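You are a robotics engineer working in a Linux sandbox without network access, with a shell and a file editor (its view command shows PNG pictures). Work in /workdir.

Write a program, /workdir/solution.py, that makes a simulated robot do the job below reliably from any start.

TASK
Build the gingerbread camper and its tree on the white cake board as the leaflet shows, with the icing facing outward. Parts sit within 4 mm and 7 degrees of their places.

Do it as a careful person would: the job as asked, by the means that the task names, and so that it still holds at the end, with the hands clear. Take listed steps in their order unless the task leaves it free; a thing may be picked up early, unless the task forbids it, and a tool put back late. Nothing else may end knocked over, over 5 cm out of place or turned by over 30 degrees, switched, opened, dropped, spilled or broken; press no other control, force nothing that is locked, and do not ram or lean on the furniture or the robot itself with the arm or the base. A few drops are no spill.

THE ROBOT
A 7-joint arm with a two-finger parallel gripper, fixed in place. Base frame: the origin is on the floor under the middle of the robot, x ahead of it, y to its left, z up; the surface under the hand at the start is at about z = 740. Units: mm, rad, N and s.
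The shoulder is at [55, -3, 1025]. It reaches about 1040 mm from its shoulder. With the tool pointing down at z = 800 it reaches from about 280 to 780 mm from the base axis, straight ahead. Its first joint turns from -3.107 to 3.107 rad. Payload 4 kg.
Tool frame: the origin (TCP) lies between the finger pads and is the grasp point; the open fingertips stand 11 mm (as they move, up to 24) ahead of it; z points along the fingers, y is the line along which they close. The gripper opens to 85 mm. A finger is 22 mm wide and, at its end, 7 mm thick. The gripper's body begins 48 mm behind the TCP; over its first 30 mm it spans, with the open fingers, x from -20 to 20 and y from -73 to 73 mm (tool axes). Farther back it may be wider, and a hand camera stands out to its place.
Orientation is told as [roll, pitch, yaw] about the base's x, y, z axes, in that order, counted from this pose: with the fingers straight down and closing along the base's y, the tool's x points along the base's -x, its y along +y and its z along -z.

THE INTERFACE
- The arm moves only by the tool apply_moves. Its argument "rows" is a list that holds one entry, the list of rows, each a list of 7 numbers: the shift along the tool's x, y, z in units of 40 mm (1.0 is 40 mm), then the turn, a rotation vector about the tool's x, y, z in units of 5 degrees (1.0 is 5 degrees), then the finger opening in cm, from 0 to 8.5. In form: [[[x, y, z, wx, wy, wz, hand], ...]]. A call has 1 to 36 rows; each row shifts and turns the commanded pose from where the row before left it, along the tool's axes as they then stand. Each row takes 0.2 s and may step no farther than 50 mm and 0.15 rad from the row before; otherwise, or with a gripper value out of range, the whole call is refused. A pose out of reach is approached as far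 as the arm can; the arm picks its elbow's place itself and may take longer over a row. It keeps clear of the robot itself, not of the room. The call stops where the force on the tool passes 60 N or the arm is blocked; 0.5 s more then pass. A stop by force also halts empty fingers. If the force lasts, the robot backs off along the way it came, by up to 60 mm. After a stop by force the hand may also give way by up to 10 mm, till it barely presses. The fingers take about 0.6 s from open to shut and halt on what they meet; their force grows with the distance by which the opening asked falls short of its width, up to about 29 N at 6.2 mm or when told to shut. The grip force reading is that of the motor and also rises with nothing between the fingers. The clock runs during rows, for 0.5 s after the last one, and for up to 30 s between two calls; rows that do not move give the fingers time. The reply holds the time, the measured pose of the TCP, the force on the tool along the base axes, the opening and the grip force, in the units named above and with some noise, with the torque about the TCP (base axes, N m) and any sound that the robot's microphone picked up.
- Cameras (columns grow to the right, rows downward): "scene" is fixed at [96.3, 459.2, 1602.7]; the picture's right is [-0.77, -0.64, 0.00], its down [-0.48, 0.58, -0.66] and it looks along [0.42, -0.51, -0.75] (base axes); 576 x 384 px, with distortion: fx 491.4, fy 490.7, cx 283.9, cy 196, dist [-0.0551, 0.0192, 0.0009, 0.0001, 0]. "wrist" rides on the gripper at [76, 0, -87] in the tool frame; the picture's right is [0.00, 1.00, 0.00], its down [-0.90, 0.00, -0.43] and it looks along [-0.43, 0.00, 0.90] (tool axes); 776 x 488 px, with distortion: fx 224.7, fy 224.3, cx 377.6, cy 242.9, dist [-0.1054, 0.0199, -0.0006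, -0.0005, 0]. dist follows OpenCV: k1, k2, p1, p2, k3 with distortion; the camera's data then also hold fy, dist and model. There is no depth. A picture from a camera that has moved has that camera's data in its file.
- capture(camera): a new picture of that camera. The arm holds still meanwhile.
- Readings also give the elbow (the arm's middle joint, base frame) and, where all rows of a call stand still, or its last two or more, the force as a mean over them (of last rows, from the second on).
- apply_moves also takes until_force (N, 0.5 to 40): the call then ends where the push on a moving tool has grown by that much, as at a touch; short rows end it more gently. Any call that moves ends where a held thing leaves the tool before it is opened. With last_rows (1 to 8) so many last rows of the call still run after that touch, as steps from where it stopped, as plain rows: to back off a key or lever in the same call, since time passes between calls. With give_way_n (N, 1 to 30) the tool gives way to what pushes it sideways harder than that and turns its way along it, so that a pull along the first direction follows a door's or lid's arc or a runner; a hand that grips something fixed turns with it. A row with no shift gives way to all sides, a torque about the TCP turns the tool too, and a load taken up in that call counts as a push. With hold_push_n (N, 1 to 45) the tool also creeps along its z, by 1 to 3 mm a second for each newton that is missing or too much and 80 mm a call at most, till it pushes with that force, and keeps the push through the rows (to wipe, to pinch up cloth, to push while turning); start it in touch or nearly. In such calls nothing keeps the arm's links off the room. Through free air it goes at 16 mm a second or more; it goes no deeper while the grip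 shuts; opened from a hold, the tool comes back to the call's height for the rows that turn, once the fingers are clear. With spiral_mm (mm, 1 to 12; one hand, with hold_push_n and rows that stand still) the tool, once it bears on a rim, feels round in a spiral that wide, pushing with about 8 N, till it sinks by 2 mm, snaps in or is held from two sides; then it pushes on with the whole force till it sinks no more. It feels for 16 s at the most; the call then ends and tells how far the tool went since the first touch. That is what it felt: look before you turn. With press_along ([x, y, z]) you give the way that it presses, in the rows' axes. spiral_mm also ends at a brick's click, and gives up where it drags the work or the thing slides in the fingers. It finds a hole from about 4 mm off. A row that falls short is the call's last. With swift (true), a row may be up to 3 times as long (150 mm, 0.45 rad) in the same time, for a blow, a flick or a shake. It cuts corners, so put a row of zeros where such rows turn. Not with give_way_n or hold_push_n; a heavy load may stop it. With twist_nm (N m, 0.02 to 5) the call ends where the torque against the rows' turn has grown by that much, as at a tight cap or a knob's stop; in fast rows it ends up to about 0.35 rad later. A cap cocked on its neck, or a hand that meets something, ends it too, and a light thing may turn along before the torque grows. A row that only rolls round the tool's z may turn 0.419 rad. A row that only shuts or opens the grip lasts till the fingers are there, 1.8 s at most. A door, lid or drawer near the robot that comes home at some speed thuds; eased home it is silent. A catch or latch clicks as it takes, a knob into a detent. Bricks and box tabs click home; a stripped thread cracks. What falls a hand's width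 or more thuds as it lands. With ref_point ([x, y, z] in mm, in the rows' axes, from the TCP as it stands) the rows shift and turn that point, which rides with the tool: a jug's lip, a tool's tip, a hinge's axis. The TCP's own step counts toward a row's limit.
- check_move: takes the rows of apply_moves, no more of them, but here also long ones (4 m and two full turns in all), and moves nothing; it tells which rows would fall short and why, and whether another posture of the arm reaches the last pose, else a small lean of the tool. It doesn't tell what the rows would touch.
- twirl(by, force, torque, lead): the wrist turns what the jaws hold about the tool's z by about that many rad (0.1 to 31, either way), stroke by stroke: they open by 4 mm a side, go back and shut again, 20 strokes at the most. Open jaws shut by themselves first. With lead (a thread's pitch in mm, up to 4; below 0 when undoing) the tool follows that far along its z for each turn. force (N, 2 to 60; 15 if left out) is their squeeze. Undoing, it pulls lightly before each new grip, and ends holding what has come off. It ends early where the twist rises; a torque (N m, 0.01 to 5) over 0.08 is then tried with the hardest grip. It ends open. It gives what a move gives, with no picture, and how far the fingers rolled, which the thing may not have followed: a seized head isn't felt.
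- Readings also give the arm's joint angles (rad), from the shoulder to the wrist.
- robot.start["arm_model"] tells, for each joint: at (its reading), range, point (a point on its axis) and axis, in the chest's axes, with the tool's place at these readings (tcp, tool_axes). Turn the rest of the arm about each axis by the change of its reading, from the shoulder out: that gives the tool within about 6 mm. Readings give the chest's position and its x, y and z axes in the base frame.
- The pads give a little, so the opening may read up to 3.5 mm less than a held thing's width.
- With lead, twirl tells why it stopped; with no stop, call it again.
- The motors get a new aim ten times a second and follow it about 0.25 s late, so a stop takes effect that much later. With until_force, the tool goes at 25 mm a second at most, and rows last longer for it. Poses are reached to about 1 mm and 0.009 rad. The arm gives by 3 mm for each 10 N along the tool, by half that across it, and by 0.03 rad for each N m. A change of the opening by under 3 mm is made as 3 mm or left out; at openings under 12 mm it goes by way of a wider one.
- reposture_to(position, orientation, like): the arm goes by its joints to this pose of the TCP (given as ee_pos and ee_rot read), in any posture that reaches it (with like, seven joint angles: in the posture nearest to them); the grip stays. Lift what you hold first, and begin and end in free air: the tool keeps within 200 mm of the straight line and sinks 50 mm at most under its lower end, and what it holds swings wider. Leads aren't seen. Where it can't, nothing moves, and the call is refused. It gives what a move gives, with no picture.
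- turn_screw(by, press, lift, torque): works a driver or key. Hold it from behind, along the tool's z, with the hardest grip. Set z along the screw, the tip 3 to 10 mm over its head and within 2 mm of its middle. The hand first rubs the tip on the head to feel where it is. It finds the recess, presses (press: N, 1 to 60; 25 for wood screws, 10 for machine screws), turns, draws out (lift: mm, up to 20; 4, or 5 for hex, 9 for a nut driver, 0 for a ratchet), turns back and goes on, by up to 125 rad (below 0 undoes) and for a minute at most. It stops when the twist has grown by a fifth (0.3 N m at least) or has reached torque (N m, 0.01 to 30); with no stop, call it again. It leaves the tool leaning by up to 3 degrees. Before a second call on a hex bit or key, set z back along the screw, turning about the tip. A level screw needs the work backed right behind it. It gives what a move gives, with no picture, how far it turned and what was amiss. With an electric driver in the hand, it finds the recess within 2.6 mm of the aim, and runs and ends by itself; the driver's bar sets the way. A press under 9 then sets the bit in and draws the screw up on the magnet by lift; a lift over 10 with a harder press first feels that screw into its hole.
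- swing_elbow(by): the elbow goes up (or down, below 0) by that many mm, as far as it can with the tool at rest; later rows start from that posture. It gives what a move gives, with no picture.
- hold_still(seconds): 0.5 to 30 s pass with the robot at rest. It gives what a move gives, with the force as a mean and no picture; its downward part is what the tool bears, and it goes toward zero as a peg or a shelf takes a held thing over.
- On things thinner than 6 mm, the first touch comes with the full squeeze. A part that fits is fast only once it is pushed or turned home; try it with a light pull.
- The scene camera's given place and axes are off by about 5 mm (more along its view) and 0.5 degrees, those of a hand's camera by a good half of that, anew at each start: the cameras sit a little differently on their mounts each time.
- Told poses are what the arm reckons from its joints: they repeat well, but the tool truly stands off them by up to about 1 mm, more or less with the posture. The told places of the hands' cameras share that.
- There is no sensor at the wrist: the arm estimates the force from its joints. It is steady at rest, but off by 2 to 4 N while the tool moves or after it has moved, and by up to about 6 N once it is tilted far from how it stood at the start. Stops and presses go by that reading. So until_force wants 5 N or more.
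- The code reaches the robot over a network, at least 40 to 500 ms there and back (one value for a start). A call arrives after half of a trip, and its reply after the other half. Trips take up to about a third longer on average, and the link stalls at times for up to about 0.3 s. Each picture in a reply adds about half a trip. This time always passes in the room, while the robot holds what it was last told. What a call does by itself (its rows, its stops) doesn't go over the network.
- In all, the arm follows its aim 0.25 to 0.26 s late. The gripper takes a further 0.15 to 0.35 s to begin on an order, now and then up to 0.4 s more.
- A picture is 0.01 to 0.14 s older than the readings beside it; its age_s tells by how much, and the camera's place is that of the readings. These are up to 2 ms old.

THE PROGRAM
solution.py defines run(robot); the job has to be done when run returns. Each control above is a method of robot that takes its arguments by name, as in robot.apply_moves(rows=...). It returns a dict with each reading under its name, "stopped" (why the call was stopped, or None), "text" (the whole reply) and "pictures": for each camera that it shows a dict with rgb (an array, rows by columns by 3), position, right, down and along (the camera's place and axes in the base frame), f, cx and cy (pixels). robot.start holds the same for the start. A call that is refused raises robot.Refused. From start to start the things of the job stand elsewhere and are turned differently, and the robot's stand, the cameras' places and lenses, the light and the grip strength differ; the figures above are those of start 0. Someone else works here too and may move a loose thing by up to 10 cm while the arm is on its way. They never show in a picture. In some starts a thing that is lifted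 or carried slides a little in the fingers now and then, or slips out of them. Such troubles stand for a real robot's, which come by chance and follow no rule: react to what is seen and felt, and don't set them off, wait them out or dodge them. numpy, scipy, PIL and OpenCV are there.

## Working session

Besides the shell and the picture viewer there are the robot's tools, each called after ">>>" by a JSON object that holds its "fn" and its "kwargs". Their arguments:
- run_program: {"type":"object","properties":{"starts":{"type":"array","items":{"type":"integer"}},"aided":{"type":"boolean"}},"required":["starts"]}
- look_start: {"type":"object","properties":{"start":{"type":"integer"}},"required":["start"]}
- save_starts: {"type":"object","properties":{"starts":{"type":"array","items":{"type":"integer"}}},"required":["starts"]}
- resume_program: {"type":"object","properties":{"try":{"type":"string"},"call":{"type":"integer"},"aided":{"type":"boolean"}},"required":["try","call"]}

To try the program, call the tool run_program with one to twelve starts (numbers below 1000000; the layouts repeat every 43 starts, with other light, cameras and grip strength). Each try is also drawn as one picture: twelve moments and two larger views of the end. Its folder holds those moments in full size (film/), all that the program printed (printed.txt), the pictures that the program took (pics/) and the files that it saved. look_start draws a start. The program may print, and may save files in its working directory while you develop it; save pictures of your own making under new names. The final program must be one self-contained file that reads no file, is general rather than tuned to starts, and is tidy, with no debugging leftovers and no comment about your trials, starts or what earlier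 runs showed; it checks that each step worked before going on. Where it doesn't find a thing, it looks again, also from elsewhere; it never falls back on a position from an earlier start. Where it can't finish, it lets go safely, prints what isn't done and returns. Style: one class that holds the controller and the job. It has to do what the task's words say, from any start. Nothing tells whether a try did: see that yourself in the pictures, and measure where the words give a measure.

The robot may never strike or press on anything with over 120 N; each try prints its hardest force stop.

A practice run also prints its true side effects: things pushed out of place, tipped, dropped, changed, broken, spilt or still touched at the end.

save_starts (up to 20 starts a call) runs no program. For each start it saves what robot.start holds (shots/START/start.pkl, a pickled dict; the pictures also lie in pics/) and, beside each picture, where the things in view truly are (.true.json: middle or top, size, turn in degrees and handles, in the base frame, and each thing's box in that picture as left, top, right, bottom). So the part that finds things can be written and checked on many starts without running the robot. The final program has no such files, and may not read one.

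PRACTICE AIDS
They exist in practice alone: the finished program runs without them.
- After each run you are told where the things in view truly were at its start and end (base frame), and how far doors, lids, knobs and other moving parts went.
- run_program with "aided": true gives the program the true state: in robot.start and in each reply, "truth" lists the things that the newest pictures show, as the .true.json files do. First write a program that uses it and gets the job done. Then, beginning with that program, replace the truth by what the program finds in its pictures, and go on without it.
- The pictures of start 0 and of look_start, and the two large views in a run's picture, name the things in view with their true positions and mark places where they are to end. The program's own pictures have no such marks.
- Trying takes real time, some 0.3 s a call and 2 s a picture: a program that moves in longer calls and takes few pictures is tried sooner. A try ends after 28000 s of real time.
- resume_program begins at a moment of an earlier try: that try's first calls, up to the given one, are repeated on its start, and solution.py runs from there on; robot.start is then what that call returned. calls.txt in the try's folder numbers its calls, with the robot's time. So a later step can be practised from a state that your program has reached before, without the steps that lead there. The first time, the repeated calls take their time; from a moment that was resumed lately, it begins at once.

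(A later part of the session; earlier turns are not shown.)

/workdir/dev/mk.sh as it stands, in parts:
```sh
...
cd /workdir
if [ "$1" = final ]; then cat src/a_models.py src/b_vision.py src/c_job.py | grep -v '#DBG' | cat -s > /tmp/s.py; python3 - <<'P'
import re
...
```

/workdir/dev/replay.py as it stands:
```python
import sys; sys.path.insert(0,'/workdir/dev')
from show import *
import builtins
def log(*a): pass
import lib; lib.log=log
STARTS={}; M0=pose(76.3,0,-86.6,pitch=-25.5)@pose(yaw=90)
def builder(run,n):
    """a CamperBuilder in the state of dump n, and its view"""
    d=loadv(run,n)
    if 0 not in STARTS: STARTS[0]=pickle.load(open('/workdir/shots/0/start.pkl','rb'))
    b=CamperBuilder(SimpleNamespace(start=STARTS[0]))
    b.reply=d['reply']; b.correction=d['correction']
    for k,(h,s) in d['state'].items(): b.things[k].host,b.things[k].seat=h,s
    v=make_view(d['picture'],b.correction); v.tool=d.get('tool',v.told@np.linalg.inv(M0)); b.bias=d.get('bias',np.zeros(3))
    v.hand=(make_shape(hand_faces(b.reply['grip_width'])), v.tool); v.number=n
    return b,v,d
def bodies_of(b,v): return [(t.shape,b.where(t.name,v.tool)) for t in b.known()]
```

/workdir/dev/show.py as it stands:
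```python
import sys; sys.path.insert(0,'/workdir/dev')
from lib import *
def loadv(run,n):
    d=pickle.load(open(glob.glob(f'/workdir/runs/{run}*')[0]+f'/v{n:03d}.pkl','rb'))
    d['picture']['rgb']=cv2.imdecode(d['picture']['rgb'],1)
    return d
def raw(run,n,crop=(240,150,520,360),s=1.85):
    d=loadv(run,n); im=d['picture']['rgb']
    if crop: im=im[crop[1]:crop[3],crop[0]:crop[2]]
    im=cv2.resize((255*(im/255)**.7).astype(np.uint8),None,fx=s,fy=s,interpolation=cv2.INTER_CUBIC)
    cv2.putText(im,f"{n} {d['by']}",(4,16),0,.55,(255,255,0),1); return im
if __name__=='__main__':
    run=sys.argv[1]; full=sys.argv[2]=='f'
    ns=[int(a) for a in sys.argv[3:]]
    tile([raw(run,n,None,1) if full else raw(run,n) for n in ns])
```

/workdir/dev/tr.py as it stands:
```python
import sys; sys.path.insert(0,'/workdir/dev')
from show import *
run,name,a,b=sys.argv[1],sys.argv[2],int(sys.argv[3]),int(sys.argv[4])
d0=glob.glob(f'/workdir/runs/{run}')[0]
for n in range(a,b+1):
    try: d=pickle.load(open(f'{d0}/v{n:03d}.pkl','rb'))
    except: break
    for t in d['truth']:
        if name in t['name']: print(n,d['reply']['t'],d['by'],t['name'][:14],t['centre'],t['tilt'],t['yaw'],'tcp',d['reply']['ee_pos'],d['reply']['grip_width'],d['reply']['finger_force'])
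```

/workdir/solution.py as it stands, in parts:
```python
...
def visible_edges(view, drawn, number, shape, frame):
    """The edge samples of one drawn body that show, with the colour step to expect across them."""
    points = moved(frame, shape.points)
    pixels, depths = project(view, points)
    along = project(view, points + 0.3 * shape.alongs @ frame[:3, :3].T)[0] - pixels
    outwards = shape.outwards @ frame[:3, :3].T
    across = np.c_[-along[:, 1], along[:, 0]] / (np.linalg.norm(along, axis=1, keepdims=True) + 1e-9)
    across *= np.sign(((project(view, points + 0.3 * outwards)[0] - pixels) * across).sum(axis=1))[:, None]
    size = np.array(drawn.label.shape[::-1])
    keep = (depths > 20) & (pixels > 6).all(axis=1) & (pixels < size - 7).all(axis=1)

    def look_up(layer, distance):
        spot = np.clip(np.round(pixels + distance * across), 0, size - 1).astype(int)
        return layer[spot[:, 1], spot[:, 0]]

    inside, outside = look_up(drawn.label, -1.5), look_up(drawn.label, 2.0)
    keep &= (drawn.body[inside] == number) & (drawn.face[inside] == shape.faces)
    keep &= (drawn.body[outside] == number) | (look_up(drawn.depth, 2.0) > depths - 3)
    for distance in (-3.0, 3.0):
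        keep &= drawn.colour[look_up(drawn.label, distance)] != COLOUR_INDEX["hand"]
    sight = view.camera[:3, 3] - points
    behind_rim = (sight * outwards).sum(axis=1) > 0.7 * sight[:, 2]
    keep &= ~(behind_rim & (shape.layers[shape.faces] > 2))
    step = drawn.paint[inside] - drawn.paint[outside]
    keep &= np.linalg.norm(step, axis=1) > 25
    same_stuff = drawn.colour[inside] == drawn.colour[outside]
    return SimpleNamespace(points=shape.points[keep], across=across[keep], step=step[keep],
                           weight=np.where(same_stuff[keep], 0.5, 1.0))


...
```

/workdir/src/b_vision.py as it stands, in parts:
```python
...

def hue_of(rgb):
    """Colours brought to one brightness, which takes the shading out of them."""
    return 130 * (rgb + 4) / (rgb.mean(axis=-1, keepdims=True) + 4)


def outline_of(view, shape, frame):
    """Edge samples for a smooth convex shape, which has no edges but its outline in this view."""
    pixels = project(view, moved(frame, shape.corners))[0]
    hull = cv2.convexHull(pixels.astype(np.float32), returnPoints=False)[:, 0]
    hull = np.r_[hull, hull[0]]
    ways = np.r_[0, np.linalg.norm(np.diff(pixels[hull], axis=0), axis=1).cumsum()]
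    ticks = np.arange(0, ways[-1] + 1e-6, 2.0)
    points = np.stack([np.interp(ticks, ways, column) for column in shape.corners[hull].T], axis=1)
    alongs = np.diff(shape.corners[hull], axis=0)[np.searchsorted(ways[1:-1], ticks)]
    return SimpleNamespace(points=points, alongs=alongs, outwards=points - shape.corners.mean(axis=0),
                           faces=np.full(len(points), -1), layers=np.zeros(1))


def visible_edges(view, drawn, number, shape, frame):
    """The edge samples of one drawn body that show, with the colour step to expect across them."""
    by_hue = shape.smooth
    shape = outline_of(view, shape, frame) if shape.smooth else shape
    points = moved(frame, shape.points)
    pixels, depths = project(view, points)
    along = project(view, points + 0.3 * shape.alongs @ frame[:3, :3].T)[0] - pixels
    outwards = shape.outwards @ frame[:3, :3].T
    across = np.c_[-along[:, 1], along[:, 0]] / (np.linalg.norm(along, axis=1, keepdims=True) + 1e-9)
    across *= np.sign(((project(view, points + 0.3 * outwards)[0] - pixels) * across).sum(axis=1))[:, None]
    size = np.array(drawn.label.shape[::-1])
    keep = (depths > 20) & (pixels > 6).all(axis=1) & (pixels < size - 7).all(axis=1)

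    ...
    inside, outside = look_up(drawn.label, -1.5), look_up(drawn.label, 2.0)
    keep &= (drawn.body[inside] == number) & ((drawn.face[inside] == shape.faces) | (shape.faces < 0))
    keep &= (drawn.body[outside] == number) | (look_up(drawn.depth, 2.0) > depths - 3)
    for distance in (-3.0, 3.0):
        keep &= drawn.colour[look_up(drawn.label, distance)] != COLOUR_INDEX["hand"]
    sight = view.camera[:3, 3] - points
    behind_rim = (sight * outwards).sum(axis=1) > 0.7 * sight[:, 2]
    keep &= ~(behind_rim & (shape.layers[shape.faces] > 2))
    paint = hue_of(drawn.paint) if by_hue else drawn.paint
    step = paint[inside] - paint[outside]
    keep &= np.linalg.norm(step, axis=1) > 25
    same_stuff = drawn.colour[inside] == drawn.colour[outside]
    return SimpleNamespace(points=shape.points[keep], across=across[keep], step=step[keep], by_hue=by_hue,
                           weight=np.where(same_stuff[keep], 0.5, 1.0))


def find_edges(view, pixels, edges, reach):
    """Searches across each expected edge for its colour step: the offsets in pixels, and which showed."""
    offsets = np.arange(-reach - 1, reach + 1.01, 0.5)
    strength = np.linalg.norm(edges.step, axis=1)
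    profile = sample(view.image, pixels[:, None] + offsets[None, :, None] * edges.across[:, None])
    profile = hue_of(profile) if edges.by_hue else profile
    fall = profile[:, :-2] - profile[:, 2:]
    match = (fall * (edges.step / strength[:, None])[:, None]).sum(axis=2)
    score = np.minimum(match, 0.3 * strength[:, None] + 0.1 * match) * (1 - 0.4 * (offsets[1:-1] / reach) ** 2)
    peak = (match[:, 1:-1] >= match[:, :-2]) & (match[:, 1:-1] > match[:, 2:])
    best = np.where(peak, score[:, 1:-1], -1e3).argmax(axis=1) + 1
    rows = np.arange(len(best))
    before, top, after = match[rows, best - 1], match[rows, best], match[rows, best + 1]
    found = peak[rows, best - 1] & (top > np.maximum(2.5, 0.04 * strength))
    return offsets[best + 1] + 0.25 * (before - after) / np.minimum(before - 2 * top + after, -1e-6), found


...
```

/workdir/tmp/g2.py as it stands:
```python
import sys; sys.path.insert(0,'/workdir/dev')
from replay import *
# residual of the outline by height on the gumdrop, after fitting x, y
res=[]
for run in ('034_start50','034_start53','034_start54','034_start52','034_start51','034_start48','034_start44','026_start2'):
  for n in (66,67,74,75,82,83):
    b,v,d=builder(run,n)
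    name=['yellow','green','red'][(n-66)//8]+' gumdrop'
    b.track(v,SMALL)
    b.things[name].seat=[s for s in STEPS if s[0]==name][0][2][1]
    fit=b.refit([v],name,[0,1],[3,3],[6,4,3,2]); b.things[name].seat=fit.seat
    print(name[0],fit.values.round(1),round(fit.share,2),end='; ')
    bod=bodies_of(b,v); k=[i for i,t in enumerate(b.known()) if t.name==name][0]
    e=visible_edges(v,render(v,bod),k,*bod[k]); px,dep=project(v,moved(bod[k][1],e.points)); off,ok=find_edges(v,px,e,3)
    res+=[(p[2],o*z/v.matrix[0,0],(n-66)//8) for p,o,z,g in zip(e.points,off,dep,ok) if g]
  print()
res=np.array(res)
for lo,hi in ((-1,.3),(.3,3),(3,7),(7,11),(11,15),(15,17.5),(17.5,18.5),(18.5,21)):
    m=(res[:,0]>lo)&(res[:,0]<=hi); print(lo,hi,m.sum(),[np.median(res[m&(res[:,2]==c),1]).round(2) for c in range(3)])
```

```bash
cd /workdir && python3 - <<'E'
s=open('src/b_vision.py').read()
s=s.replace('''    by_hue = shape.smooth
    shape = outline_of(view, shape, frame) if shape.smooth else shape
''','''    smooth = shape.smooth
    shape = outline_of(view, shape, frame) if smooth else shape
''')
s=s.replace('''    paint = hue_of(drawn.paint) if by_hue else drawn.paint
    step = paint[inside] - paint[outside]
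''','''    step = drawn.paint[inside] - drawn.paint[outside]
    if smooth:
        shading = drawn.paint[inside] + drawn.paint[outside]
        step -= shading * ((step * shading).sum(axis=1) / (shading ** 2).sum(axis=1))[:, None]
''')
s=s.replace(" by_hue=by_hue,","")
s=s.replace('''    profile = hue_of(profile) if edges.by_hue else profile
''','')
s=s[:s.index("def hue_of")]+s[s.index("def outline_of"):]
open('src/b_vision.py','w').write(s)
E
python3 tmp/g2.py 2>&1 | grep -v -E "Warn|ret"
```

```text
y [-0.6 -0.2] 0.87; y [-0.5 -0.3] 0.79; g [-0.7 -0.4] 0.78; g [-0.4 -0.4] 0.76; r [-0.8 -0.4] 0.82; r [-0.7 -0.4] 0.81; 
y [-0.2 -0. ] 1.0; y [-0.4 -0.1] 0.96; g [-0.5 -0.1] 1.0; g [-0.6 -0.3] 0.84; r [-0.6 -0.1] 1.0; r [-0.8 -0.2] 0.86; 
y [-0.2 -0.1] 0.98; y [-0.6 -0.3] 0.85; g [-0.4 -0.1] 1.0; g [-0.6 -0.2] 0.87; r [-0.3 -0. ] 1.0; r [-0.6 -0.1] 0.85; 
y [-0.2 -0.2] 1.0; y [-0.4 -0.4] 0.86; g [-0.3 -0.3] 1.0; g [-0.5 -0.4] 0.84; r [-0.6 -0.3] 0.95; r [-0.7 -0.4] 0.88; 
y [-0.4 -0.1] 0.93; y [-0.6 -0.2] 0.88; g [-0.3 -0.1] 1.0; g [-0.8 -0.4] 0.83; r [-0.4 -0.1] 1.0; r [-0.6 -0.3] 0.85; 
y [-0.2 -0.5] 0.98; y [-0.3 -0.6] 0.93; g [-0.4 -0.6] 1.0; g [-0.3 -0.4] 0.84; r [-0.4 -0.4] 1.0; r [-0.4 -0.4] 0.91; 
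y [-0.5 -0.2] 0.98; y [-0.6 -0.2] 0.89; g [-0.4 -0.5] 0.98; g [-0.3 -0.3] 0.83; r [-0.5 -0.2] 1.0; r [-0.7 -0.3] 0.89; 
y [-0.3 -0.5] 0.98; y [-0.5 -0.7] 0.96; g [-0.4 -0.6] 0.95; g [-0.4 -0.5] 0.84; r [-0.4 -0.3] 1.0; r [-0.6 -0.4] 0.89; 
-1 0.3 951 [np.float64(-0.15), np.float64(-0.11), np.float64(-0.12)]
0.3 3 85 [np.float64(-0.35), np.float64(-0.21), np.float64(-0.23)]
3 7 301 [np.float64(-0.24), np.float64(-0.19), np.float64(-0.17)]
7 11 151 [np.float64(0.03), np.float64(0.0), np.float64(0.07)]
11 15 304 [np.float64(-0.12), np.float64(-0.21), np.float64(-0.14)]
15 17.5 110 [np.float64(-0.31), np.float64(-0.33), np.float64(-0.26)]
17.5 18.5 500 [np.float64(-0.6), np.float64(-0.72), np.float64(-0.65)]
18.5 21 0 [np.float64(nan), np.float64(nan), np.float64(nan)]
```

```bash
cd /workdir && sed -i 's/profile = \[(0.5, 0), .*/profile = [(0.5, 0), (9, 0), (8.5, 6), (7.9, 11), (6.8, 15), (4.7, 17.6), (2.4, 19), (0.5, 19.4)]/' src/a_models.py && python3 tmp/g2.py 2>&1 | grep -v -E "Warn|ret" | sed 's/np.float64//g' | tail -11; python3 dev/tr.py 025_start17 yellow 65 78; python3 dev/show.py 025_start17 c 67 68 69 70 71 72 77 78 79
```

```text
y [-0.2 -0.6] 1.0; y [-0.5 -0.9] 0.98; g [-0.4 -0.7] 1.0; g [-0.4 -0.6] 1.0; r [-0.5 -0.5] 1.0; r [-0.5 -0.6] 1.0; 
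y [-0.4 -0.2] 1.0; y [-0.7 -0.3] 1.0; g [-0.4 -0.6] 1.0; g [-0.4 -0.4] 1.0; r [-0.6 -0.2] 1.0; r [-0.9 -0.4] 1.0; 
y [-0.4 -0.6] 1.0; y [-0.8 -1.2] 1.0; g [-0.5 -0.6] 1.0; g [-0.6 -0.6] 1.0; r [-0.5 -0.4] 1.0; r [-0.7 -0.7] 1.0; 
-1 0.3 1018 [(-0.01), (-0.04), (0.0)]
0.3 3 76 [(-0.23), (-0.12), (-0.13)]
3 7 222 [(-0.07), (-0.05), (-0.04)]
7 11 223 [(0.12), (0.1), (0.16)]
11 15 720 [(0.05), (0.02), (0.06)]
15 17.5 17 [(0.15), (0.04), (0.07)]
17.5 18.5 48 [(0.08), (0.1), (0.14)]
18.5 21 0 [(nan), (nan), (nan)]
65 331.4 place yellow gumdrop [148.0, -506.0, 772.0] 0 -145.0 tcp [402.0, -375.2, 912.6] 39.6 0.1
66 335.4 pick yellow gumdrop [198.0, -506.0, 772.0] 0 -144.0 tcp [147.7, -506.6, 827.7] 30.8 0.1
67 340.3 locate yellow gumdrop [220.0, -512.0, 767.0] 51 -146.0 tcp [88.1, -516.0, 933.7] 30.8 0.1
68 345.1 pick yellow gumdrop [220.0, -512.0, 767.0] 51 -146.0 tcp [215.0, -512.9, 827.2] 30.8 0.0
69 348.6 pick yellow gumdrop [220.0, -512.0, 767.0] 51 -146.0 tcp [216.5, -513.6, 792.5] 30.8 0.0
70 366.3 pick yellow gumdrop [217.0, -514.0, 767.0] 45 -147.0 tcp [216.5, -513.3, 827.1] 30.8 0.1
71 372.2 pick yellow gumdrop [217.0, -514.0, 767.0] 45 -147.0 tcp [217.3, -513.4, 792.3] 30.8 0.1
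72 385.7 pick yellow gumdrop [218.0, -514.0, 767.0] 45 -147.0 tcp [217.1, -513.6, 792.2] 15.6 2.0
73 388.0 pick yellow gumdrop [217.0, -515.0, 785.0] 45 -147.0 tcp [216.9, -514.0, 810.4] 15.6 2.2
74 392.2 place yellow gumdrop [457.0, -381.0, 884.0] 45 -145.0 tcp [456.6, -380.4, 909.5] 15.6 2.4
75 393.6 place yellow gumdrop [455.0, -381.0, 864.0] 48 -145.0 tcp [454.6, -380.7, 889.1] 15.6 2.1
76 402.5 place yellow gumdrop [454.0, -380.0, 863.0] 45 -152.0 tcp [453.7, -380.4, 879.8] 16.8 6.6
77 406.3 place yellow gumdrop [458.0, -384.0, 862.0] 69 -151.0 tcp [454.7, -380.5, 911.5] 31.3 0.0
78 410.8 pick yellow gumdrop [458.0, -384.0, 862.0] 69 -151.0 tcp [193.5, -475.3, 824.1] 31.3 0.0
```

View /workdir/tmp/a.png

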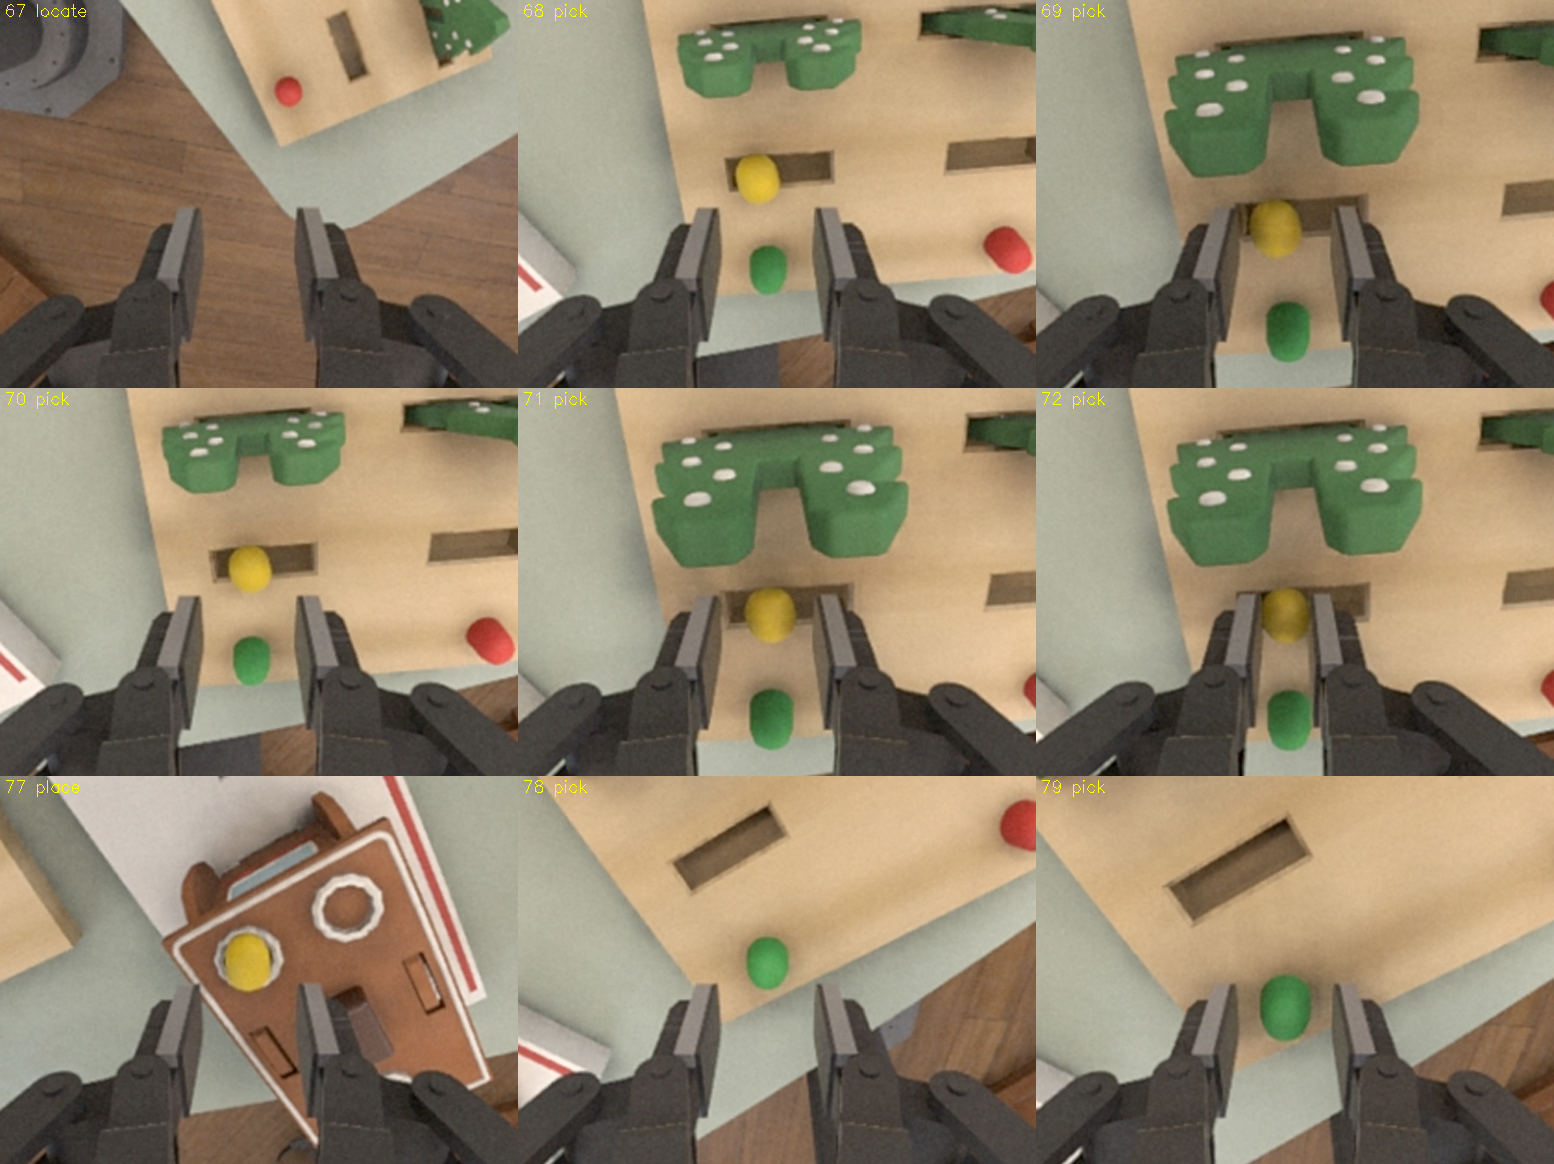

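```bash
cd /workdir; ls; wc -l src/*.py; cat dev/mk.sh; cat src/a_models.py
```

```text
__pycache__
dev
pics
runs
shots
solution.py
src
start0
tmp
  219 src/a_models.py
  275 src/b_vision.py
  595 src/c_job.py
 1089 total
#!/bin/bash
cd /workdir
if [ "$1" = final ]; then cat src/a_models.py src/b_vision.py src/c_job.py | grep -v '#DBG' | cat -s > /tmp/s.py; python3 - <<'P'
import re
s=''.join(l for f in ('a_models','b_vision','c_job') for l in open(f'/workdir/src/{f}.py') if '#DBG' not in l)
s=re.sub(r'\n\n\n+(    )',r'\n\n\1',s); s=re.sub(r'\n\n\n\n+','\n\n\n',s)
open('/workdir/solution.py','w').write(s)
P
else cat src/a_models.py src/b_vision.py src/c_job.py > solution.py; fi
python3 -m py_compile solution.py && wc -l solution.py
"""Builds the gingerbread camper and its tree on the cake board.

Lengths are in mm. A pose is a 4 x 4 matrix. Every thing of the kit has a shape model, which
is fitted to the edges in the wrist camera's pictures; that camera is calibrated on the board.
"""
from types import SimpleNamespace

import cv2
import numpy as np
from scipy.spatial.transform import Rotation

TABLE = 740.0
BASE_HEIGHT = 22.0
UP = np.array([0.0, 0.0, 1.0])

# For each kind of surface: its colour, and how far log(R/G), log(B/G) and log(brightness) stray.
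COLOURS = {
    "table": ((135, 139, 118), (0.06, 0.07, 0.30)),
    "white": ((220, 217, 200), (0.08, 0.08, 0.22)),
    "wood": ((168, 141, 95), (0.06, 0.10, 0.32)),
    "cookie": ((116, 68, 41), (0.12, 0.14, 0.40)),
    "chocolate": ((58, 45, 36), (0.12, 0.12, 0.38)),
    "slot": ((84, 79, 69), (0.09, 0.09, 0.38)),
    "red": ((165, 52, 42), (0.28, 0.16, 0.38)),
    "yellow": ((186, 150, 32), (0.10, 0.40, 0.38)),
    "green": ((54, 122, 50), (0.20, 0.20, 0.38)),
    "fir": ((54, 86, 44), (0.15, 0.15, 0.42)),
    "blue": ((112, 142, 150), (0.13, 0.11, 0.35)),
    "hand": ((34, 33, 30), (0.10, 0.10, 0.40)),
}
COLOUR_INDEX = {name: index for index, name in enumerate(COLOURS)}
PALETTE, PALETTE_SPREAD = np.array(list(COLOURS.values()), np.float32).transpose(1, 0, 2)


def pose(x=0.0, y=0.0, z=0.0, yaw=0.0, pitch=0.0, roll=0.0):
    """A pose from a place and angles in degrees: yaw, then pitch and roll about its own axes."""
    result = np.eye(4)
    result[:3, :3] = Rotation.from_euler("ZYX", [yaw, pitch, roll], degrees=True).as_matrix()
    result[:3, 3] = x, y, z
    return result


def nudge(vector):
    """A pose from a shift and a rotation vector in degrees."""
    result = np.eye(4)
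    result[:3, :3] = cv2.Rodrigues(np.radians(np.asarray(vector[3:6], float)))[0]
    result[:3, 3] = vector[:3]
    return result


def difference(first, second):
    """The nudge that leads from the first pose to the second, in the first one's axes."""
    step = np.linalg.inv(first) @ second
    return np.r_[step[:3, 3], Rotation.from_matrix(step[:3, :3]).as_rotvec(degrees=True)]


def moved(frame, points):
    return np.asarray(points, float) @ frame[:3, :3].T + frame[:3, 3]


def shifted(frame, shift):
    result = frame.copy()
    result[:3, 3] += shift
    return result


def rectangle(x, y, width, height):
    return np.array([(-1, -1), (1, -1), (1, 1), (-1, 1)]) * (width / 2, height / 2) + (x, y)


def arc(x, y, radius, first, last, count):
    angles = np.radians(np.linspace(first, last, count))
    return np.c_[x + radius * np.cos(angles), y + radius * np.sin(angles)]


def circle(radius, count=20):
    return arc(0, 0, radius, 0, 360, count + 1)[:-1]


def mirrored(right_half):
    half = np.asarray(right_half, float)
    return np.vstack([half, half[::-1] * (-1, 1)])


def patch(outline, level, colour, layer=0.0):
    """A flat face; layer lifts it in the depth test alone, to paint it over its ground."""
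    return [(np.c_[outline, np.full(len(outline), float(level))], colour, layer)]


def band(lower, upper, colour):
    return [(np.array([lower[i - 1], lower[i], upper[i], upper[i - 1]]), colour, 0.0)
            for i in range(len(lower))]


def prism(outline, low, high, colour):
    bottom, top = patch(outline, low, colour)[0][0], patch(outline, high, colour)[0][0]
    return [(top, colour, 0.0), (bottom[::-1], colour, 0.0)] + band(bottom, top, colour)


def lathe(profile, colour, x=0.0, y=0.0, count=12):
    loops = [patch(circle(radius, count) + (x, y), level, colour)[0][0] for radius, level in profile]
    return [face for pair in zip(loops, loops[1:]) for face in band(*pair, colour)]


def placed(frame, faces):
    return [(moved(frame, corners), colour, layer) for corners, colour, layer in faces]


def upright(faces):
    """Stands a flat drawing on its edge, with its upper face toward -y."""
    return placed(pose(roll=90), faces)


def make_shape(faces, smooth=False):
    """Prepares faces for drawing, and lays sample points along their edges."""
    loops, normals, samples = [], [], []
    for index, (corners, _, _) in enumerate(faces):
        following = np.roll(corners, -1, axis=0)
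        normal = np.cross(corners, following).sum(axis=0)
        normals.append(normal / np.linalg.norm(normal))
        loop = []
        for start, end in zip(corners, following):
            length = np.linalg.norm(end - start)
            along = (end - start) / length
            loop.extend(np.linspace(start, end, int(length // 10) + 1, endpoint=False))
            count = max(1, round(length / (2.0 if length < 12 else 3.5)))
            outward = np.cross(along, normals[-1])
            samples.extend(np.r_[start + along * length * (k + 0.5) / count, along, outward, index]
                           for k in range(count))
        loops.append(np.array(loop))
    samples = np.array(samples)
    return SimpleNamespace(
        corners=np.vstack(loops), ends=np.cumsum([0] + [len(loop) for loop in loops]),
        normals=np.array(normals), colours=np.array([COLOUR_INDEX[face[1]] for face in faces]),
        layers=np.array([face[2] for face in faces]), points=samples[:, :3],
        alongs=samples[:, 3:6], outwards=samples[:, 6:9], faces=samples[:, 9].astype(int), smooth=smooth)


def base_faces(width, depth, colour, slots):
    faces = prism(rectangle(0, 0, width, depth), -BASE_HEIGHT, 0, colour)
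    for slot in slots:
        faces += patch(rectangle(*slot), -2, "slot", 2.2)
    return faces


def pane(x, y, width, height, colour):
    return (patch(rectangle(x, y, width + 5, height + 5), 4, "white", 0.1)
            + patch(rectangle(x, y, width, height), 4, colour, 0.2))


def side_faces(panes):
    def rounded(inset):
        return np.vstack([arc(66, 16, 16 - inset, -90, 0, 4), arc(48, 48, 34 - inset, 0, 90, 7)])

    outline = mirrored([(30, -12), (30, 0), *rounded(0), (15, 82), (15, 91)])
    faces = prism(outline, -3.5, 3.5, "cookie")
    faces += patch(mirrored(rounded(3.5)), 4, "white") + patch(mirrored(rounded(6.5)), 4, "cookie", 0.05)
    return upright(faces + [face for item in panes for face in pane(*item)])


def wheel_faces():
    faces = (prism(circle(21.6), -5.4, -1.3, "chocolate") + prism(circle(21.6), 1.3, 5.4, "chocolate")
             + lathe([(21.4, -1.3), (21.4, 1.3)], "white", count=20))
    hub = patch(circle(8.1), 5.7, "white")
    return upright(faces + hub + placed(pose(roll=180), hub))


def roof_faces():
    faces = prism(rectangle(0, 0, 146, 100), 0, 7, "cookie")
    faces += patch(rectangle(0, 0, 143, 97), 7.5, "white") + patch(rectangle(0, 0, 137, 91), 7.5, "cookie", 0.1)
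    faces += prism(rectangle(0, 0, 34, 26), 7, 23, "chocolate")
    for y in (-37, 37):
        faces += patch(rectangle(0, y, 32.5, 9), 7, "slot", 0.8)
    for x, y in RINGS.values():
        faces += lathe([(14, 7), (13.5, 10.5), (10.5, 10.5), (10, 7)], "white", x, y)
    return faces


def gumdrop_faces(colour):
    profile = [(0.5, 0), (9, 0), (8.5, 6), (7.9, 11), (6.8, 15), (4.7, 17.6), (2.4, 19), (0.5, 19.4)]
    return lathe(profile, colour, count=16)


def hand_faces(opening):
    """A generous outline of the gripper, which hides part of every wrist picture."""
    inner, tip = opening / 2, fingertip(opening)
    pad = [(inner, tip + 1), (inner, tip - 40), (inner + 17, tip - 40), (inner + 9, tip + 1)]
    inner_link = [(inner + 1, tip - 38), (5, -80), (25, -80), (inner + 20, tip - 42)]
    outer_link = [(inner + 12, tip - 38), (50, -80), (78, -80), (inner + 36, tip - 42)]
    faces = placed(pose(yaw=90, roll=90), prism(np.array(pad), -12, 12, "hand")
                   + prism(np.array(inner_link), -20, 20, "hand") + prism(np.array(outer_link), -14, 14, "hand"))
    return faces + placed(pose(yaw=180), faces) + prism(rectangle(0, 0, 70, 80), -85, -66, "hand")


def fingertip(opening):
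    """How far the fingertips stand ahead of the TCP."""
    return 24.0 - 13.0 * (opening / 85.0) ** 2.5


RINGS = {"yellow": (50, 22), "green": (50, -22), "red": (-50, 0)}
BOARD_SLOTS = [(-59, 52.5, 41.4, 12), (-59, -52.5, 41.4, 12), (-37, 37, 61, 7.7), (-37, -37, 61, 7.7),
               (-99, 0, 7.7, 37), (25, 0, 7.7, 37), (93, 0, 37, 7.7)]
END_OUTLINE = mirrored([(18, -12), (18, 0), (32, 0), (32, 75)])
TREE_BOUGHS = [(34, 0), (22, 30), (27, 30), (16, 58), (20, 58)]
FORKED_OUTLINE = mirrored([(18, -12), (18, 0), *TREE_BOUGHS, (13, 72), (4, 72), (4, 36)])
POINTED_OUTLINE = mirrored([(4, 36), (4, 0), *TREE_BOUGHS, (3, 94)])
SHAPES = {name: make_shape(faces, smooth="gumdrop" in name) for name, faces in {
    "board": base_faces(280, 170, "white", BOARD_SLOTS) + patch(rectangle(0, -77.9, 260, 5.8), 0.2, "red"),
    "large holder": base_faces(190, 200, "wood", []),
    "small holder": base_faces(180, 150, "wood", []),
    "wheel": wheel_faces(),
    "end wall": upright(prism(END_OUTLINE, -3.5, 3.5, "cookie") + pane(0, 51.5, 42, 23, "blue")),
    "window side": side_faces([(-34, 54, 44, 24, "blue"), (34, 54, 44, 24, "blue")]),
    "door side": side_faces([(-30, 54, 50, 23, "blue"), (34, 37, 27, 54, "red")]),
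    "roof": roof_faces(),
    "forked tree": upright(prism(FORKED_OUTLINE, -3.5, 3.5, "fir")),
    "pointed tree": upright(prism(POINTED_OUTLINE, -3.5, 3.5, "fir")),
    **{f"{colour} gumdrop": gumdrop_faces(colour) for colour in RINGS},
}.items()}
```

```bash
cd /workdir; cat src/b_vision.py
```

```text
def make_view(picture, correction=np.eye(4)):
    """A picture with its camera's pose; the correction is the camera's true place on its mount."""
    told = np.eye(4)
    told[:3, :3] = Rotation.from_matrix(
        np.array([picture["right"], picture["down"], picture["along"]], float).T).as_matrix()
    told[:3, 3] = picture["position"]
    matrix = np.array([[picture["f"], 0, picture["cx"]],
                       [0, picture.get("fy", picture["f"]), picture["cy"]], [0, 0, 1.0]])
    image = cv2.GaussianBlur(np.asarray(picture["rgb"], np.float32), (0, 0), 0.7)
    return SimpleNamespace(told=told, camera=told @ correction, matrix=matrix, image=image,
                           lens=np.array(picture.get("dist", np.zeros(5)), float), hand=None, tool=None,
                           likeness=None)


def project(view, points, camera=None):
    """Pixels and depths of points."""
    camera = view.camera if camera is None else camera
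    local = (points - camera[:3, 3]) @ camera[:3, :3]
    sideways = np.linalg.norm(local[..., :2], axis=-1)
    flat = local[..., :2] / np.maximum(local[..., 2], sideways / 3.0 + 1e-6)[..., None]
    x, y = flat[..., 0], flat[..., 1]
    k1, k2, p1, p2, k3 = view.lens
    square = x * x + y * y
    gain = 1 + square * (k1 + square * (k2 + square * k3))
    bent = np.stack([x * gain + 2 * p1 * x * y + p2 * (square + 2 * x * x),
                     y * gain + 2 * p2 * x * y + p1 * (square + 2 * y * y)], axis=-1)
    return bent * np.diag(view.matrix)[:2] + view.matrix[:2, 2], local[..., 2]


def sample(image, pixels, border=0.0):
    pixels = np.asarray(pixels, np.float32)
    return cv2.remap(image, pixels[..., 0], pixels[..., 1], cv2.INTER_LINEAR,
                     borderMode=cv2.BORDER_CONSTANT, borderValue=(border,) * 4)


RAY_TABLES = {}


def pixel_rays(view):
    """The ray of every pixel in the camera's axes, scaled to a depth of one."""
    key = view.matrix.tobytes()
    if key not in RAY_TABLES:
        rows, columns = view.image.shape[:2]
        grid = np.stack(np.meshgrid(np.arange(columns), np.arange(rows)), axis=-1).astype(np.float32)
        flat = cv2.undistortPointsIter(grid.reshape(-1, 1, 2), view.matrix, view.lens, None, None,
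                                       (cv2.TERM_CRITERIA_COUNT, 20, 0))
        RAY_TABLES[key] = np.dstack([flat.reshape(rows, columns, 2), np.ones((rows, columns), np.float32)])
    return RAY_TABLES[key]


def render(view, bodies):
    """What the camera should see of (shape, pose) pairs: per pixel the body, face, colour and depth."""
    rays = pixel_rays(view)
    size = np.array(rays.shape[1::-1])
    depth = np.full(rays.shape[:2], 1e5, np.float32)
    label = np.zeros(rays.shape[:2], np.int32)
    table = [(-1, -1, COLOUR_INDEX["table"], 1.0)]
    for number, (shape, frame) in enumerate(bodies + ([view.hand] if view.hand else [])):
        corners = moved(frame, shape.corners)
        pixels, depths = project(view, corners)
        normals = shape.normals @ frame[:3, :3].T
        offsets = ((corners[shape.ends[:-1]] - view.camera[:3, 3]) * normals).sum(axis=1) + shape.layers
        for face in np.flatnonzero(offsets < 0):
            span = slice(shape.ends[face], shape.ends[face + 1])
            low = np.maximum(np.floor(pixels[span].min(axis=0)), 0).astype(int)
            high = np.minimum(np.ceil(pixels[span].max(axis=0)) + 1, size).astype(int)
            if (high <= low).any() or depths[span].max() < 5:
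                continue
            box = np.s_[low[1]:high[1], low[0]:high[0]]
            mask = np.zeros(depth[box].shape, np.uint8)
            cv2.fillPoly(mask, [np.round((pixels[span] - low) * 16).astype(np.int32)], 1, shift=4)
            slope = rays[box] @ (normals[face] @ view.camera[:3, :3]).astype(np.float32)
            here = np.clip(offsets[face] / np.minimum(slope, -1e-4), 1, depths[span].max())
            nearer = (mask > 0) & (here < depth[box])
            depth[box][nearer] = here[nearer]
            label[box][nearer] = len(table)
            table.append((number, face, shape.colours[face], 0.65 + 0.35 * normals[face, 2]))
    body, face, colour, shade = np.array(table).T
    return SimpleNamespace(label=label, depth=depth, body=body.astype(int), face=face.astype(int),
                           colour=colour.astype(int), paint=PALETTE[colour.astype(int)] * shade[:, None])


def outline_of(view, shape, frame):
    """Edge samples for a smooth convex shape, which has no edges but its outline in this view."""
    pixels = project(view, moved(frame, shape.corners))[0]
    hull = cv2.convexHull(pixels.astype(np.float32), returnPoints=False)[:, 0]
    hull = np.r_[hull, hull[0]]
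    ways = np.r_[0, np.linalg.norm(np.diff(pixels[hull], axis=0), axis=1).cumsum()]
    ticks = np.arange(0, ways[-1] + 1e-6, 2.0)
    points = np.stack([np.interp(ticks, ways, column) for column in shape.corners[hull].T], axis=1)
    alongs = np.diff(shape.corners[hull], axis=0)[np.searchsorted(ways[1:-1], ticks)]
    return SimpleNamespace(points=points, alongs=alongs, outwards=points - shape.corners.mean(axis=0),
                           faces=np.full(len(points), -1), layers=np.zeros(1))


def visible_edges(view, drawn, number, shape, frame):
    """The edge samples of one drawn body that show, with the colour step to expect across them."""
    smooth = shape.smooth
    shape = outline_of(view, shape, frame) if smooth else shape
    points = moved(frame, shape.points)
    pixels, depths = project(view, points)
    along = project(view, points + 0.3 * shape.alongs @ frame[:3, :3].T)[0] - pixels
    outwards = shape.outwards @ frame[:3, :3].T
    across = np.c_[-along[:, 1], along[:, 0]] / (np.linalg.norm(along, axis=1, keepdims=True) + 1e-9)
    across *= np.sign(((project(view, points + 0.3 * outwards)[0] - pixels) * across).sum(axis=1))[:, None]
    size = np.array(drawn.label.shape[::-1])
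    keep = (depths > 20) & (pixels > 6).all(axis=1) & (pixels < size - 7).all(axis=1)

    def look_up(layer, distance):
        spot = np.clip(np.round(pixels + distance * across), 0, size - 1).astype(int)
        return layer[spot[:, 1], spot[:, 0]]

    inside, outside = look_up(drawn.label, -1.5), look_up(drawn.label, 2.0)
    keep &= (drawn.body[inside] == number) & ((drawn.face[inside] == shape.faces) | (shape.faces < 0))
    keep &= (drawn.body[outside] == number) | (look_up(drawn.depth, 2.0) > depths - 3)
    for distance in (-3.0, 3.0):
        keep &= drawn.colour[look_up(drawn.label, distance)] != COLOUR_INDEX["hand"]
    sight = view.camera[:3, 3] - points
    behind_rim = (sight * outwards).sum(axis=1) > 0.7 * sight[:, 2]
    keep &= ~(behind_rim & (shape.layers[shape.faces] > 2))
    step = drawn.paint[inside] - drawn.paint[outside]
    if smooth:
        shading = drawn.paint[inside] + drawn.paint[outside]
        step -= shading * ((step * shading).sum(axis=1) / (shading ** 2).sum(axis=1))[:, None]
    keep &= np.linalg.norm(step, axis=1) > 25
    same_stuff = drawn.colour[inside] == drawn.colour[outside]
    return SimpleNamespace(points=shape.points[keep], across=across[keep], step=step[keep],
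                           weight=np.where(same_stuff[keep], 0.5, 1.0))


def find_edges(view, pixels, edges, reach):
    """Searches across each expected edge for its colour step: the offsets in pixels, and which showed."""
    offsets = np.arange(-reach - 1, reach + 1.01, 0.5)
    strength = np.linalg.norm(edges.step, axis=1)
    profile = sample(view.image, pixels[:, None] + offsets[None, :, None] * edges.across[:, None])
    fall = profile[:, :-2] - profile[:, 2:]
    match = (fall * (edges.step / strength[:, None])[:, None]).sum(axis=2)
    score = np.minimum(match, 0.3 * strength[:, None] + 0.1 * match) * (1 - 0.4 * (offsets[1:-1] / reach) ** 2)
    peak = (match[:, 1:-1] >= match[:, :-2]) & (match[:, 1:-1] > match[:, 2:])
    best = np.where(peak, score[:, 1:-1], -1e3).argmax(axis=1) + 1
    rows = np.arange(len(best))
    before, top, after = match[rows, best - 1], match[rows, best], match[rows, best + 1]
    found = peak[rows, best - 1] & (top > np.maximum(2.5, 0.04 * strength))
    return offsets[best + 1] + 0.25 * (before - after) / np.minimum(before - 2 * top + after, -1e-6), found


def fit_edges(views, arrange, fitted, spread, reaches, start=None):
    """Finds the parameters for which the model's edges meet those in the pictures.

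    arrange(parameters, view) gives the camera's pose and the (shape, pose) pairs; fitted tells
    which of them count. spread is how far each parameter is expected to lie from zero, and
    reaches are the search widths in pixels, one for each round.
    """
    spread = np.asarray(spread, float)
    values = np.zeros(len(spread)) if start is None else np.array(start, float)
    groups, drawn_at = [], None

    def pixels_of(parameters):
        arranged = {id(view): arrange(parameters, view) for view in views}
        return [project(view, moved(arranged[id(view)][1][number][1], edges.points), arranged[id(view)][0])[0]
                for view, number, edges in groups]

    for reach in reaches:
        if drawn_at is None or max(np.abs(a - b).max() for a, b in zip(drawn_at, pixels_of(values))) > 1.5:
            groups = []
            for view in views:
                view.camera, bodies = arrange(values, view)
                drawn = render(view, bodies)
                groups += [(view, number, visible_edges(view, drawn, number, *bodies[number])) for number in fitted]
            groups = [group for group in groups if len(group[2].points)]
            if not groups:
                return SimpleNamespace(values=values, share=0.0, count=0, doubt=spread)
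            drawn_at = pixels_of(values)
        pixels = pixels_of(values)
        offsets, found = map(np.concatenate, zip(*(
            find_edges(view, spots, edges, reach) for (view, _, edges), spots in zip(groups, pixels))))
        across = np.vstack([edges.across for _, _, edges in groups])
        weight = np.concatenate([edges.weight for _, _, edges in groups])
        pixels = np.vstack(pixels)
        slopes = np.stack([((np.vstack(pixels_of(values + 0.01 * unit)) - pixels) * across).sum(axis=1) / 0.01
                           for unit in np.eye(len(values))], axis=1)
        step, misfit = np.zeros(len(values)), offsets
        for scale in np.geomspace(reach, max(0.5, reach / 6), 8):
            trust = found * weight / (1 + (misfit / scale) ** 2) ** 2
            normal = slopes.T @ (slopes * trust[:, None]) + np.diag(1 / spread ** 2)
            step = np.linalg.solve(normal, slopes.T @ (trust * offsets) - values / spread ** 2)
            misfit = offsets - slopes @ step
        values = values + step
    for view in views:
        view.camera = arrange(values, view)[0]
    good = found & (np.abs(misfit) < 1.2)
    return SimpleNamespace(values=values, share=float((good * weight).sum() / weight.sum()), count=int(good.sum()),
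                           doubt=np.sqrt(np.diag(np.linalg.inv(normal))))


def likeness(view):
    """For each kind of surface, a map of how well the pixels' colours suit it, from 0 to 1."""
    def traits(rgb):
        logs = np.log(rgb + 4)
        return np.stack([logs[..., 0] - logs[..., 1], logs[..., 2] - logs[..., 1],
                         np.log(rgb.mean(axis=-1) + 4)], axis=-1)

    if view.likeness is None:
        seen = traits(view.image)
        view.likeness = np.array([1 / (1 + ((((seen - centre) / spread) ** 2).sum(axis=-1) / 7) ** 2)
                                  for centre, spread in zip(traits(PALETTE), PALETTE_SPREAD)])
    return view.likeness


def agreement(view, bodies, chosen):
    """How well the colours suit the chosen bodies where they should show, and over how many pixels."""
    drawn = render(view, bodies)
    rows, columns = np.nonzero(np.isin(drawn.body, chosen)[drawn.label])
    if not len(rows):
        return 0.0, 0
    colours = drawn.colour[drawn.label[rows, columns]]
    suits = likeness(view)[colours, rows, columns]
    counts = np.bincount(colours)
    return float(np.average(suits, weights=counts[colours] ** -0.5)), len(rows)


def landmarks(eye, bodies, frame):
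    """Points of an assembly and of the table round it that show from the eye, and their colours."""
    sight = frame[:3, 3] - eye
    camera = pose(*eye, np.degrees(np.arctan2(sight[1], sight[0])),
                  np.degrees(np.arctan2(np.hypot(*sight[:2]), sight[2])))
    focal = np.floor(np.linalg.norm(sight) / 100) * 40 + 20
    view = SimpleNamespace(camera=camera, matrix=np.array([[focal, 0, 90], [0, focal, 90], [0, 0, 1]]),
                           lens=np.zeros(5), image=np.zeros((181, 181)), hand=None)
    drawn = render(view, [(shape, frame @ seat) for shape, seat in bodies])
    rays = pixel_rays(view) @ camera[:3, :3].T
    covered = (drawn.label > 0).astype(np.uint8)
    rim = cv2.dilate(covered, np.ones((13, 13))) > cv2.dilate(covered, np.ones((5, 5)))
    depth = np.where(covered, drawn.depth, (TABLE - eye[2]) / np.minimum(rays[..., 2], -0.05))
    used = rim | (covered > 0)
    points, colours = (eye + rays * depth[..., None])[used], drawn.colour[drawn.label][used]
    chosen = []
    for colour in np.unique(colours):
        group = np.flatnonzero(colours == colour)
        chosen.extend(np.random.default_rng(0).permutation(group)[:int(min(len(group) ** 0.6, 35))])
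    return moved(np.linalg.inv(frame), points[chosen]), colours[chosen]


def sweep(view, bodies, level, centre, radius, cell=5.0):
    """The likeliest poses, with their scores, of an assembly that stands at this level near the centre."""
    margin, size = int(260 / cell), int(2 * radius / cell) + 1
    ticks = (np.arange(size + 2 * margin) - margin) * cell - radius
    grid = np.stack(np.meshgrid(ticks, ticks, indexing="ij"), axis=-1) + centre[:2]
    hidden = render(view, []).label > 0
    suits = [cv2.dilate(np.where(hidden, np.float32(0.3), layer), np.ones((2, 2))) for layer in likeness(view)]
    yaws = np.arange(0, 360, 6)
    scores = np.zeros((len(yaws), size, size), np.float32)
    pixels, maps = {}, {}
    for score, yaw in zip(scores, yaws):
        if yaw % 18 == 0:
            points, colours = landmarks(view.camera[:3, 3], bodies, pose(*centre[:2], level, yaw + 6))
        spots = np.clip(np.round(moved(pose(yaw=yaw), points)[:, :2] / cell).astype(int) + margin, 0, 2 * margin)
        heights = np.round(points[:, 2] / 7.5) * 7.5
        for colour in np.unique(colours):
            group, total = colours == colour, np.zeros((size, size), np.float32)
            for (i, j), height in zip(spots[group], heights[group]):
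                if height not in pixels:
                    pixels[height] = project(view, np.dstack([grid, np.full(grid.shape[:2], level + height)]))[0]
                if (height, colour) not in maps:
                    maps[height, colour] = sample(suits[colour], pixels[height], 0.3)
                total += maps[height, colour][i:i + size, j:j + size]
            score += np.log1p(8 * total / group.sum()) * group.mean()
    found = []
    for _ in range(4):
        k, i, j = np.unravel_index(scores.argmax(), scores.shape)
        found.append((scores[k, i, j], pose(*grid[i + margin, j + margin], level, yaws[k])))
        scores[np.arange(k - 5, k + 6) % len(yaws), max(i - 10, 0):i + 11, max(j - 10, 0):j + 11] = 0
    return found
```

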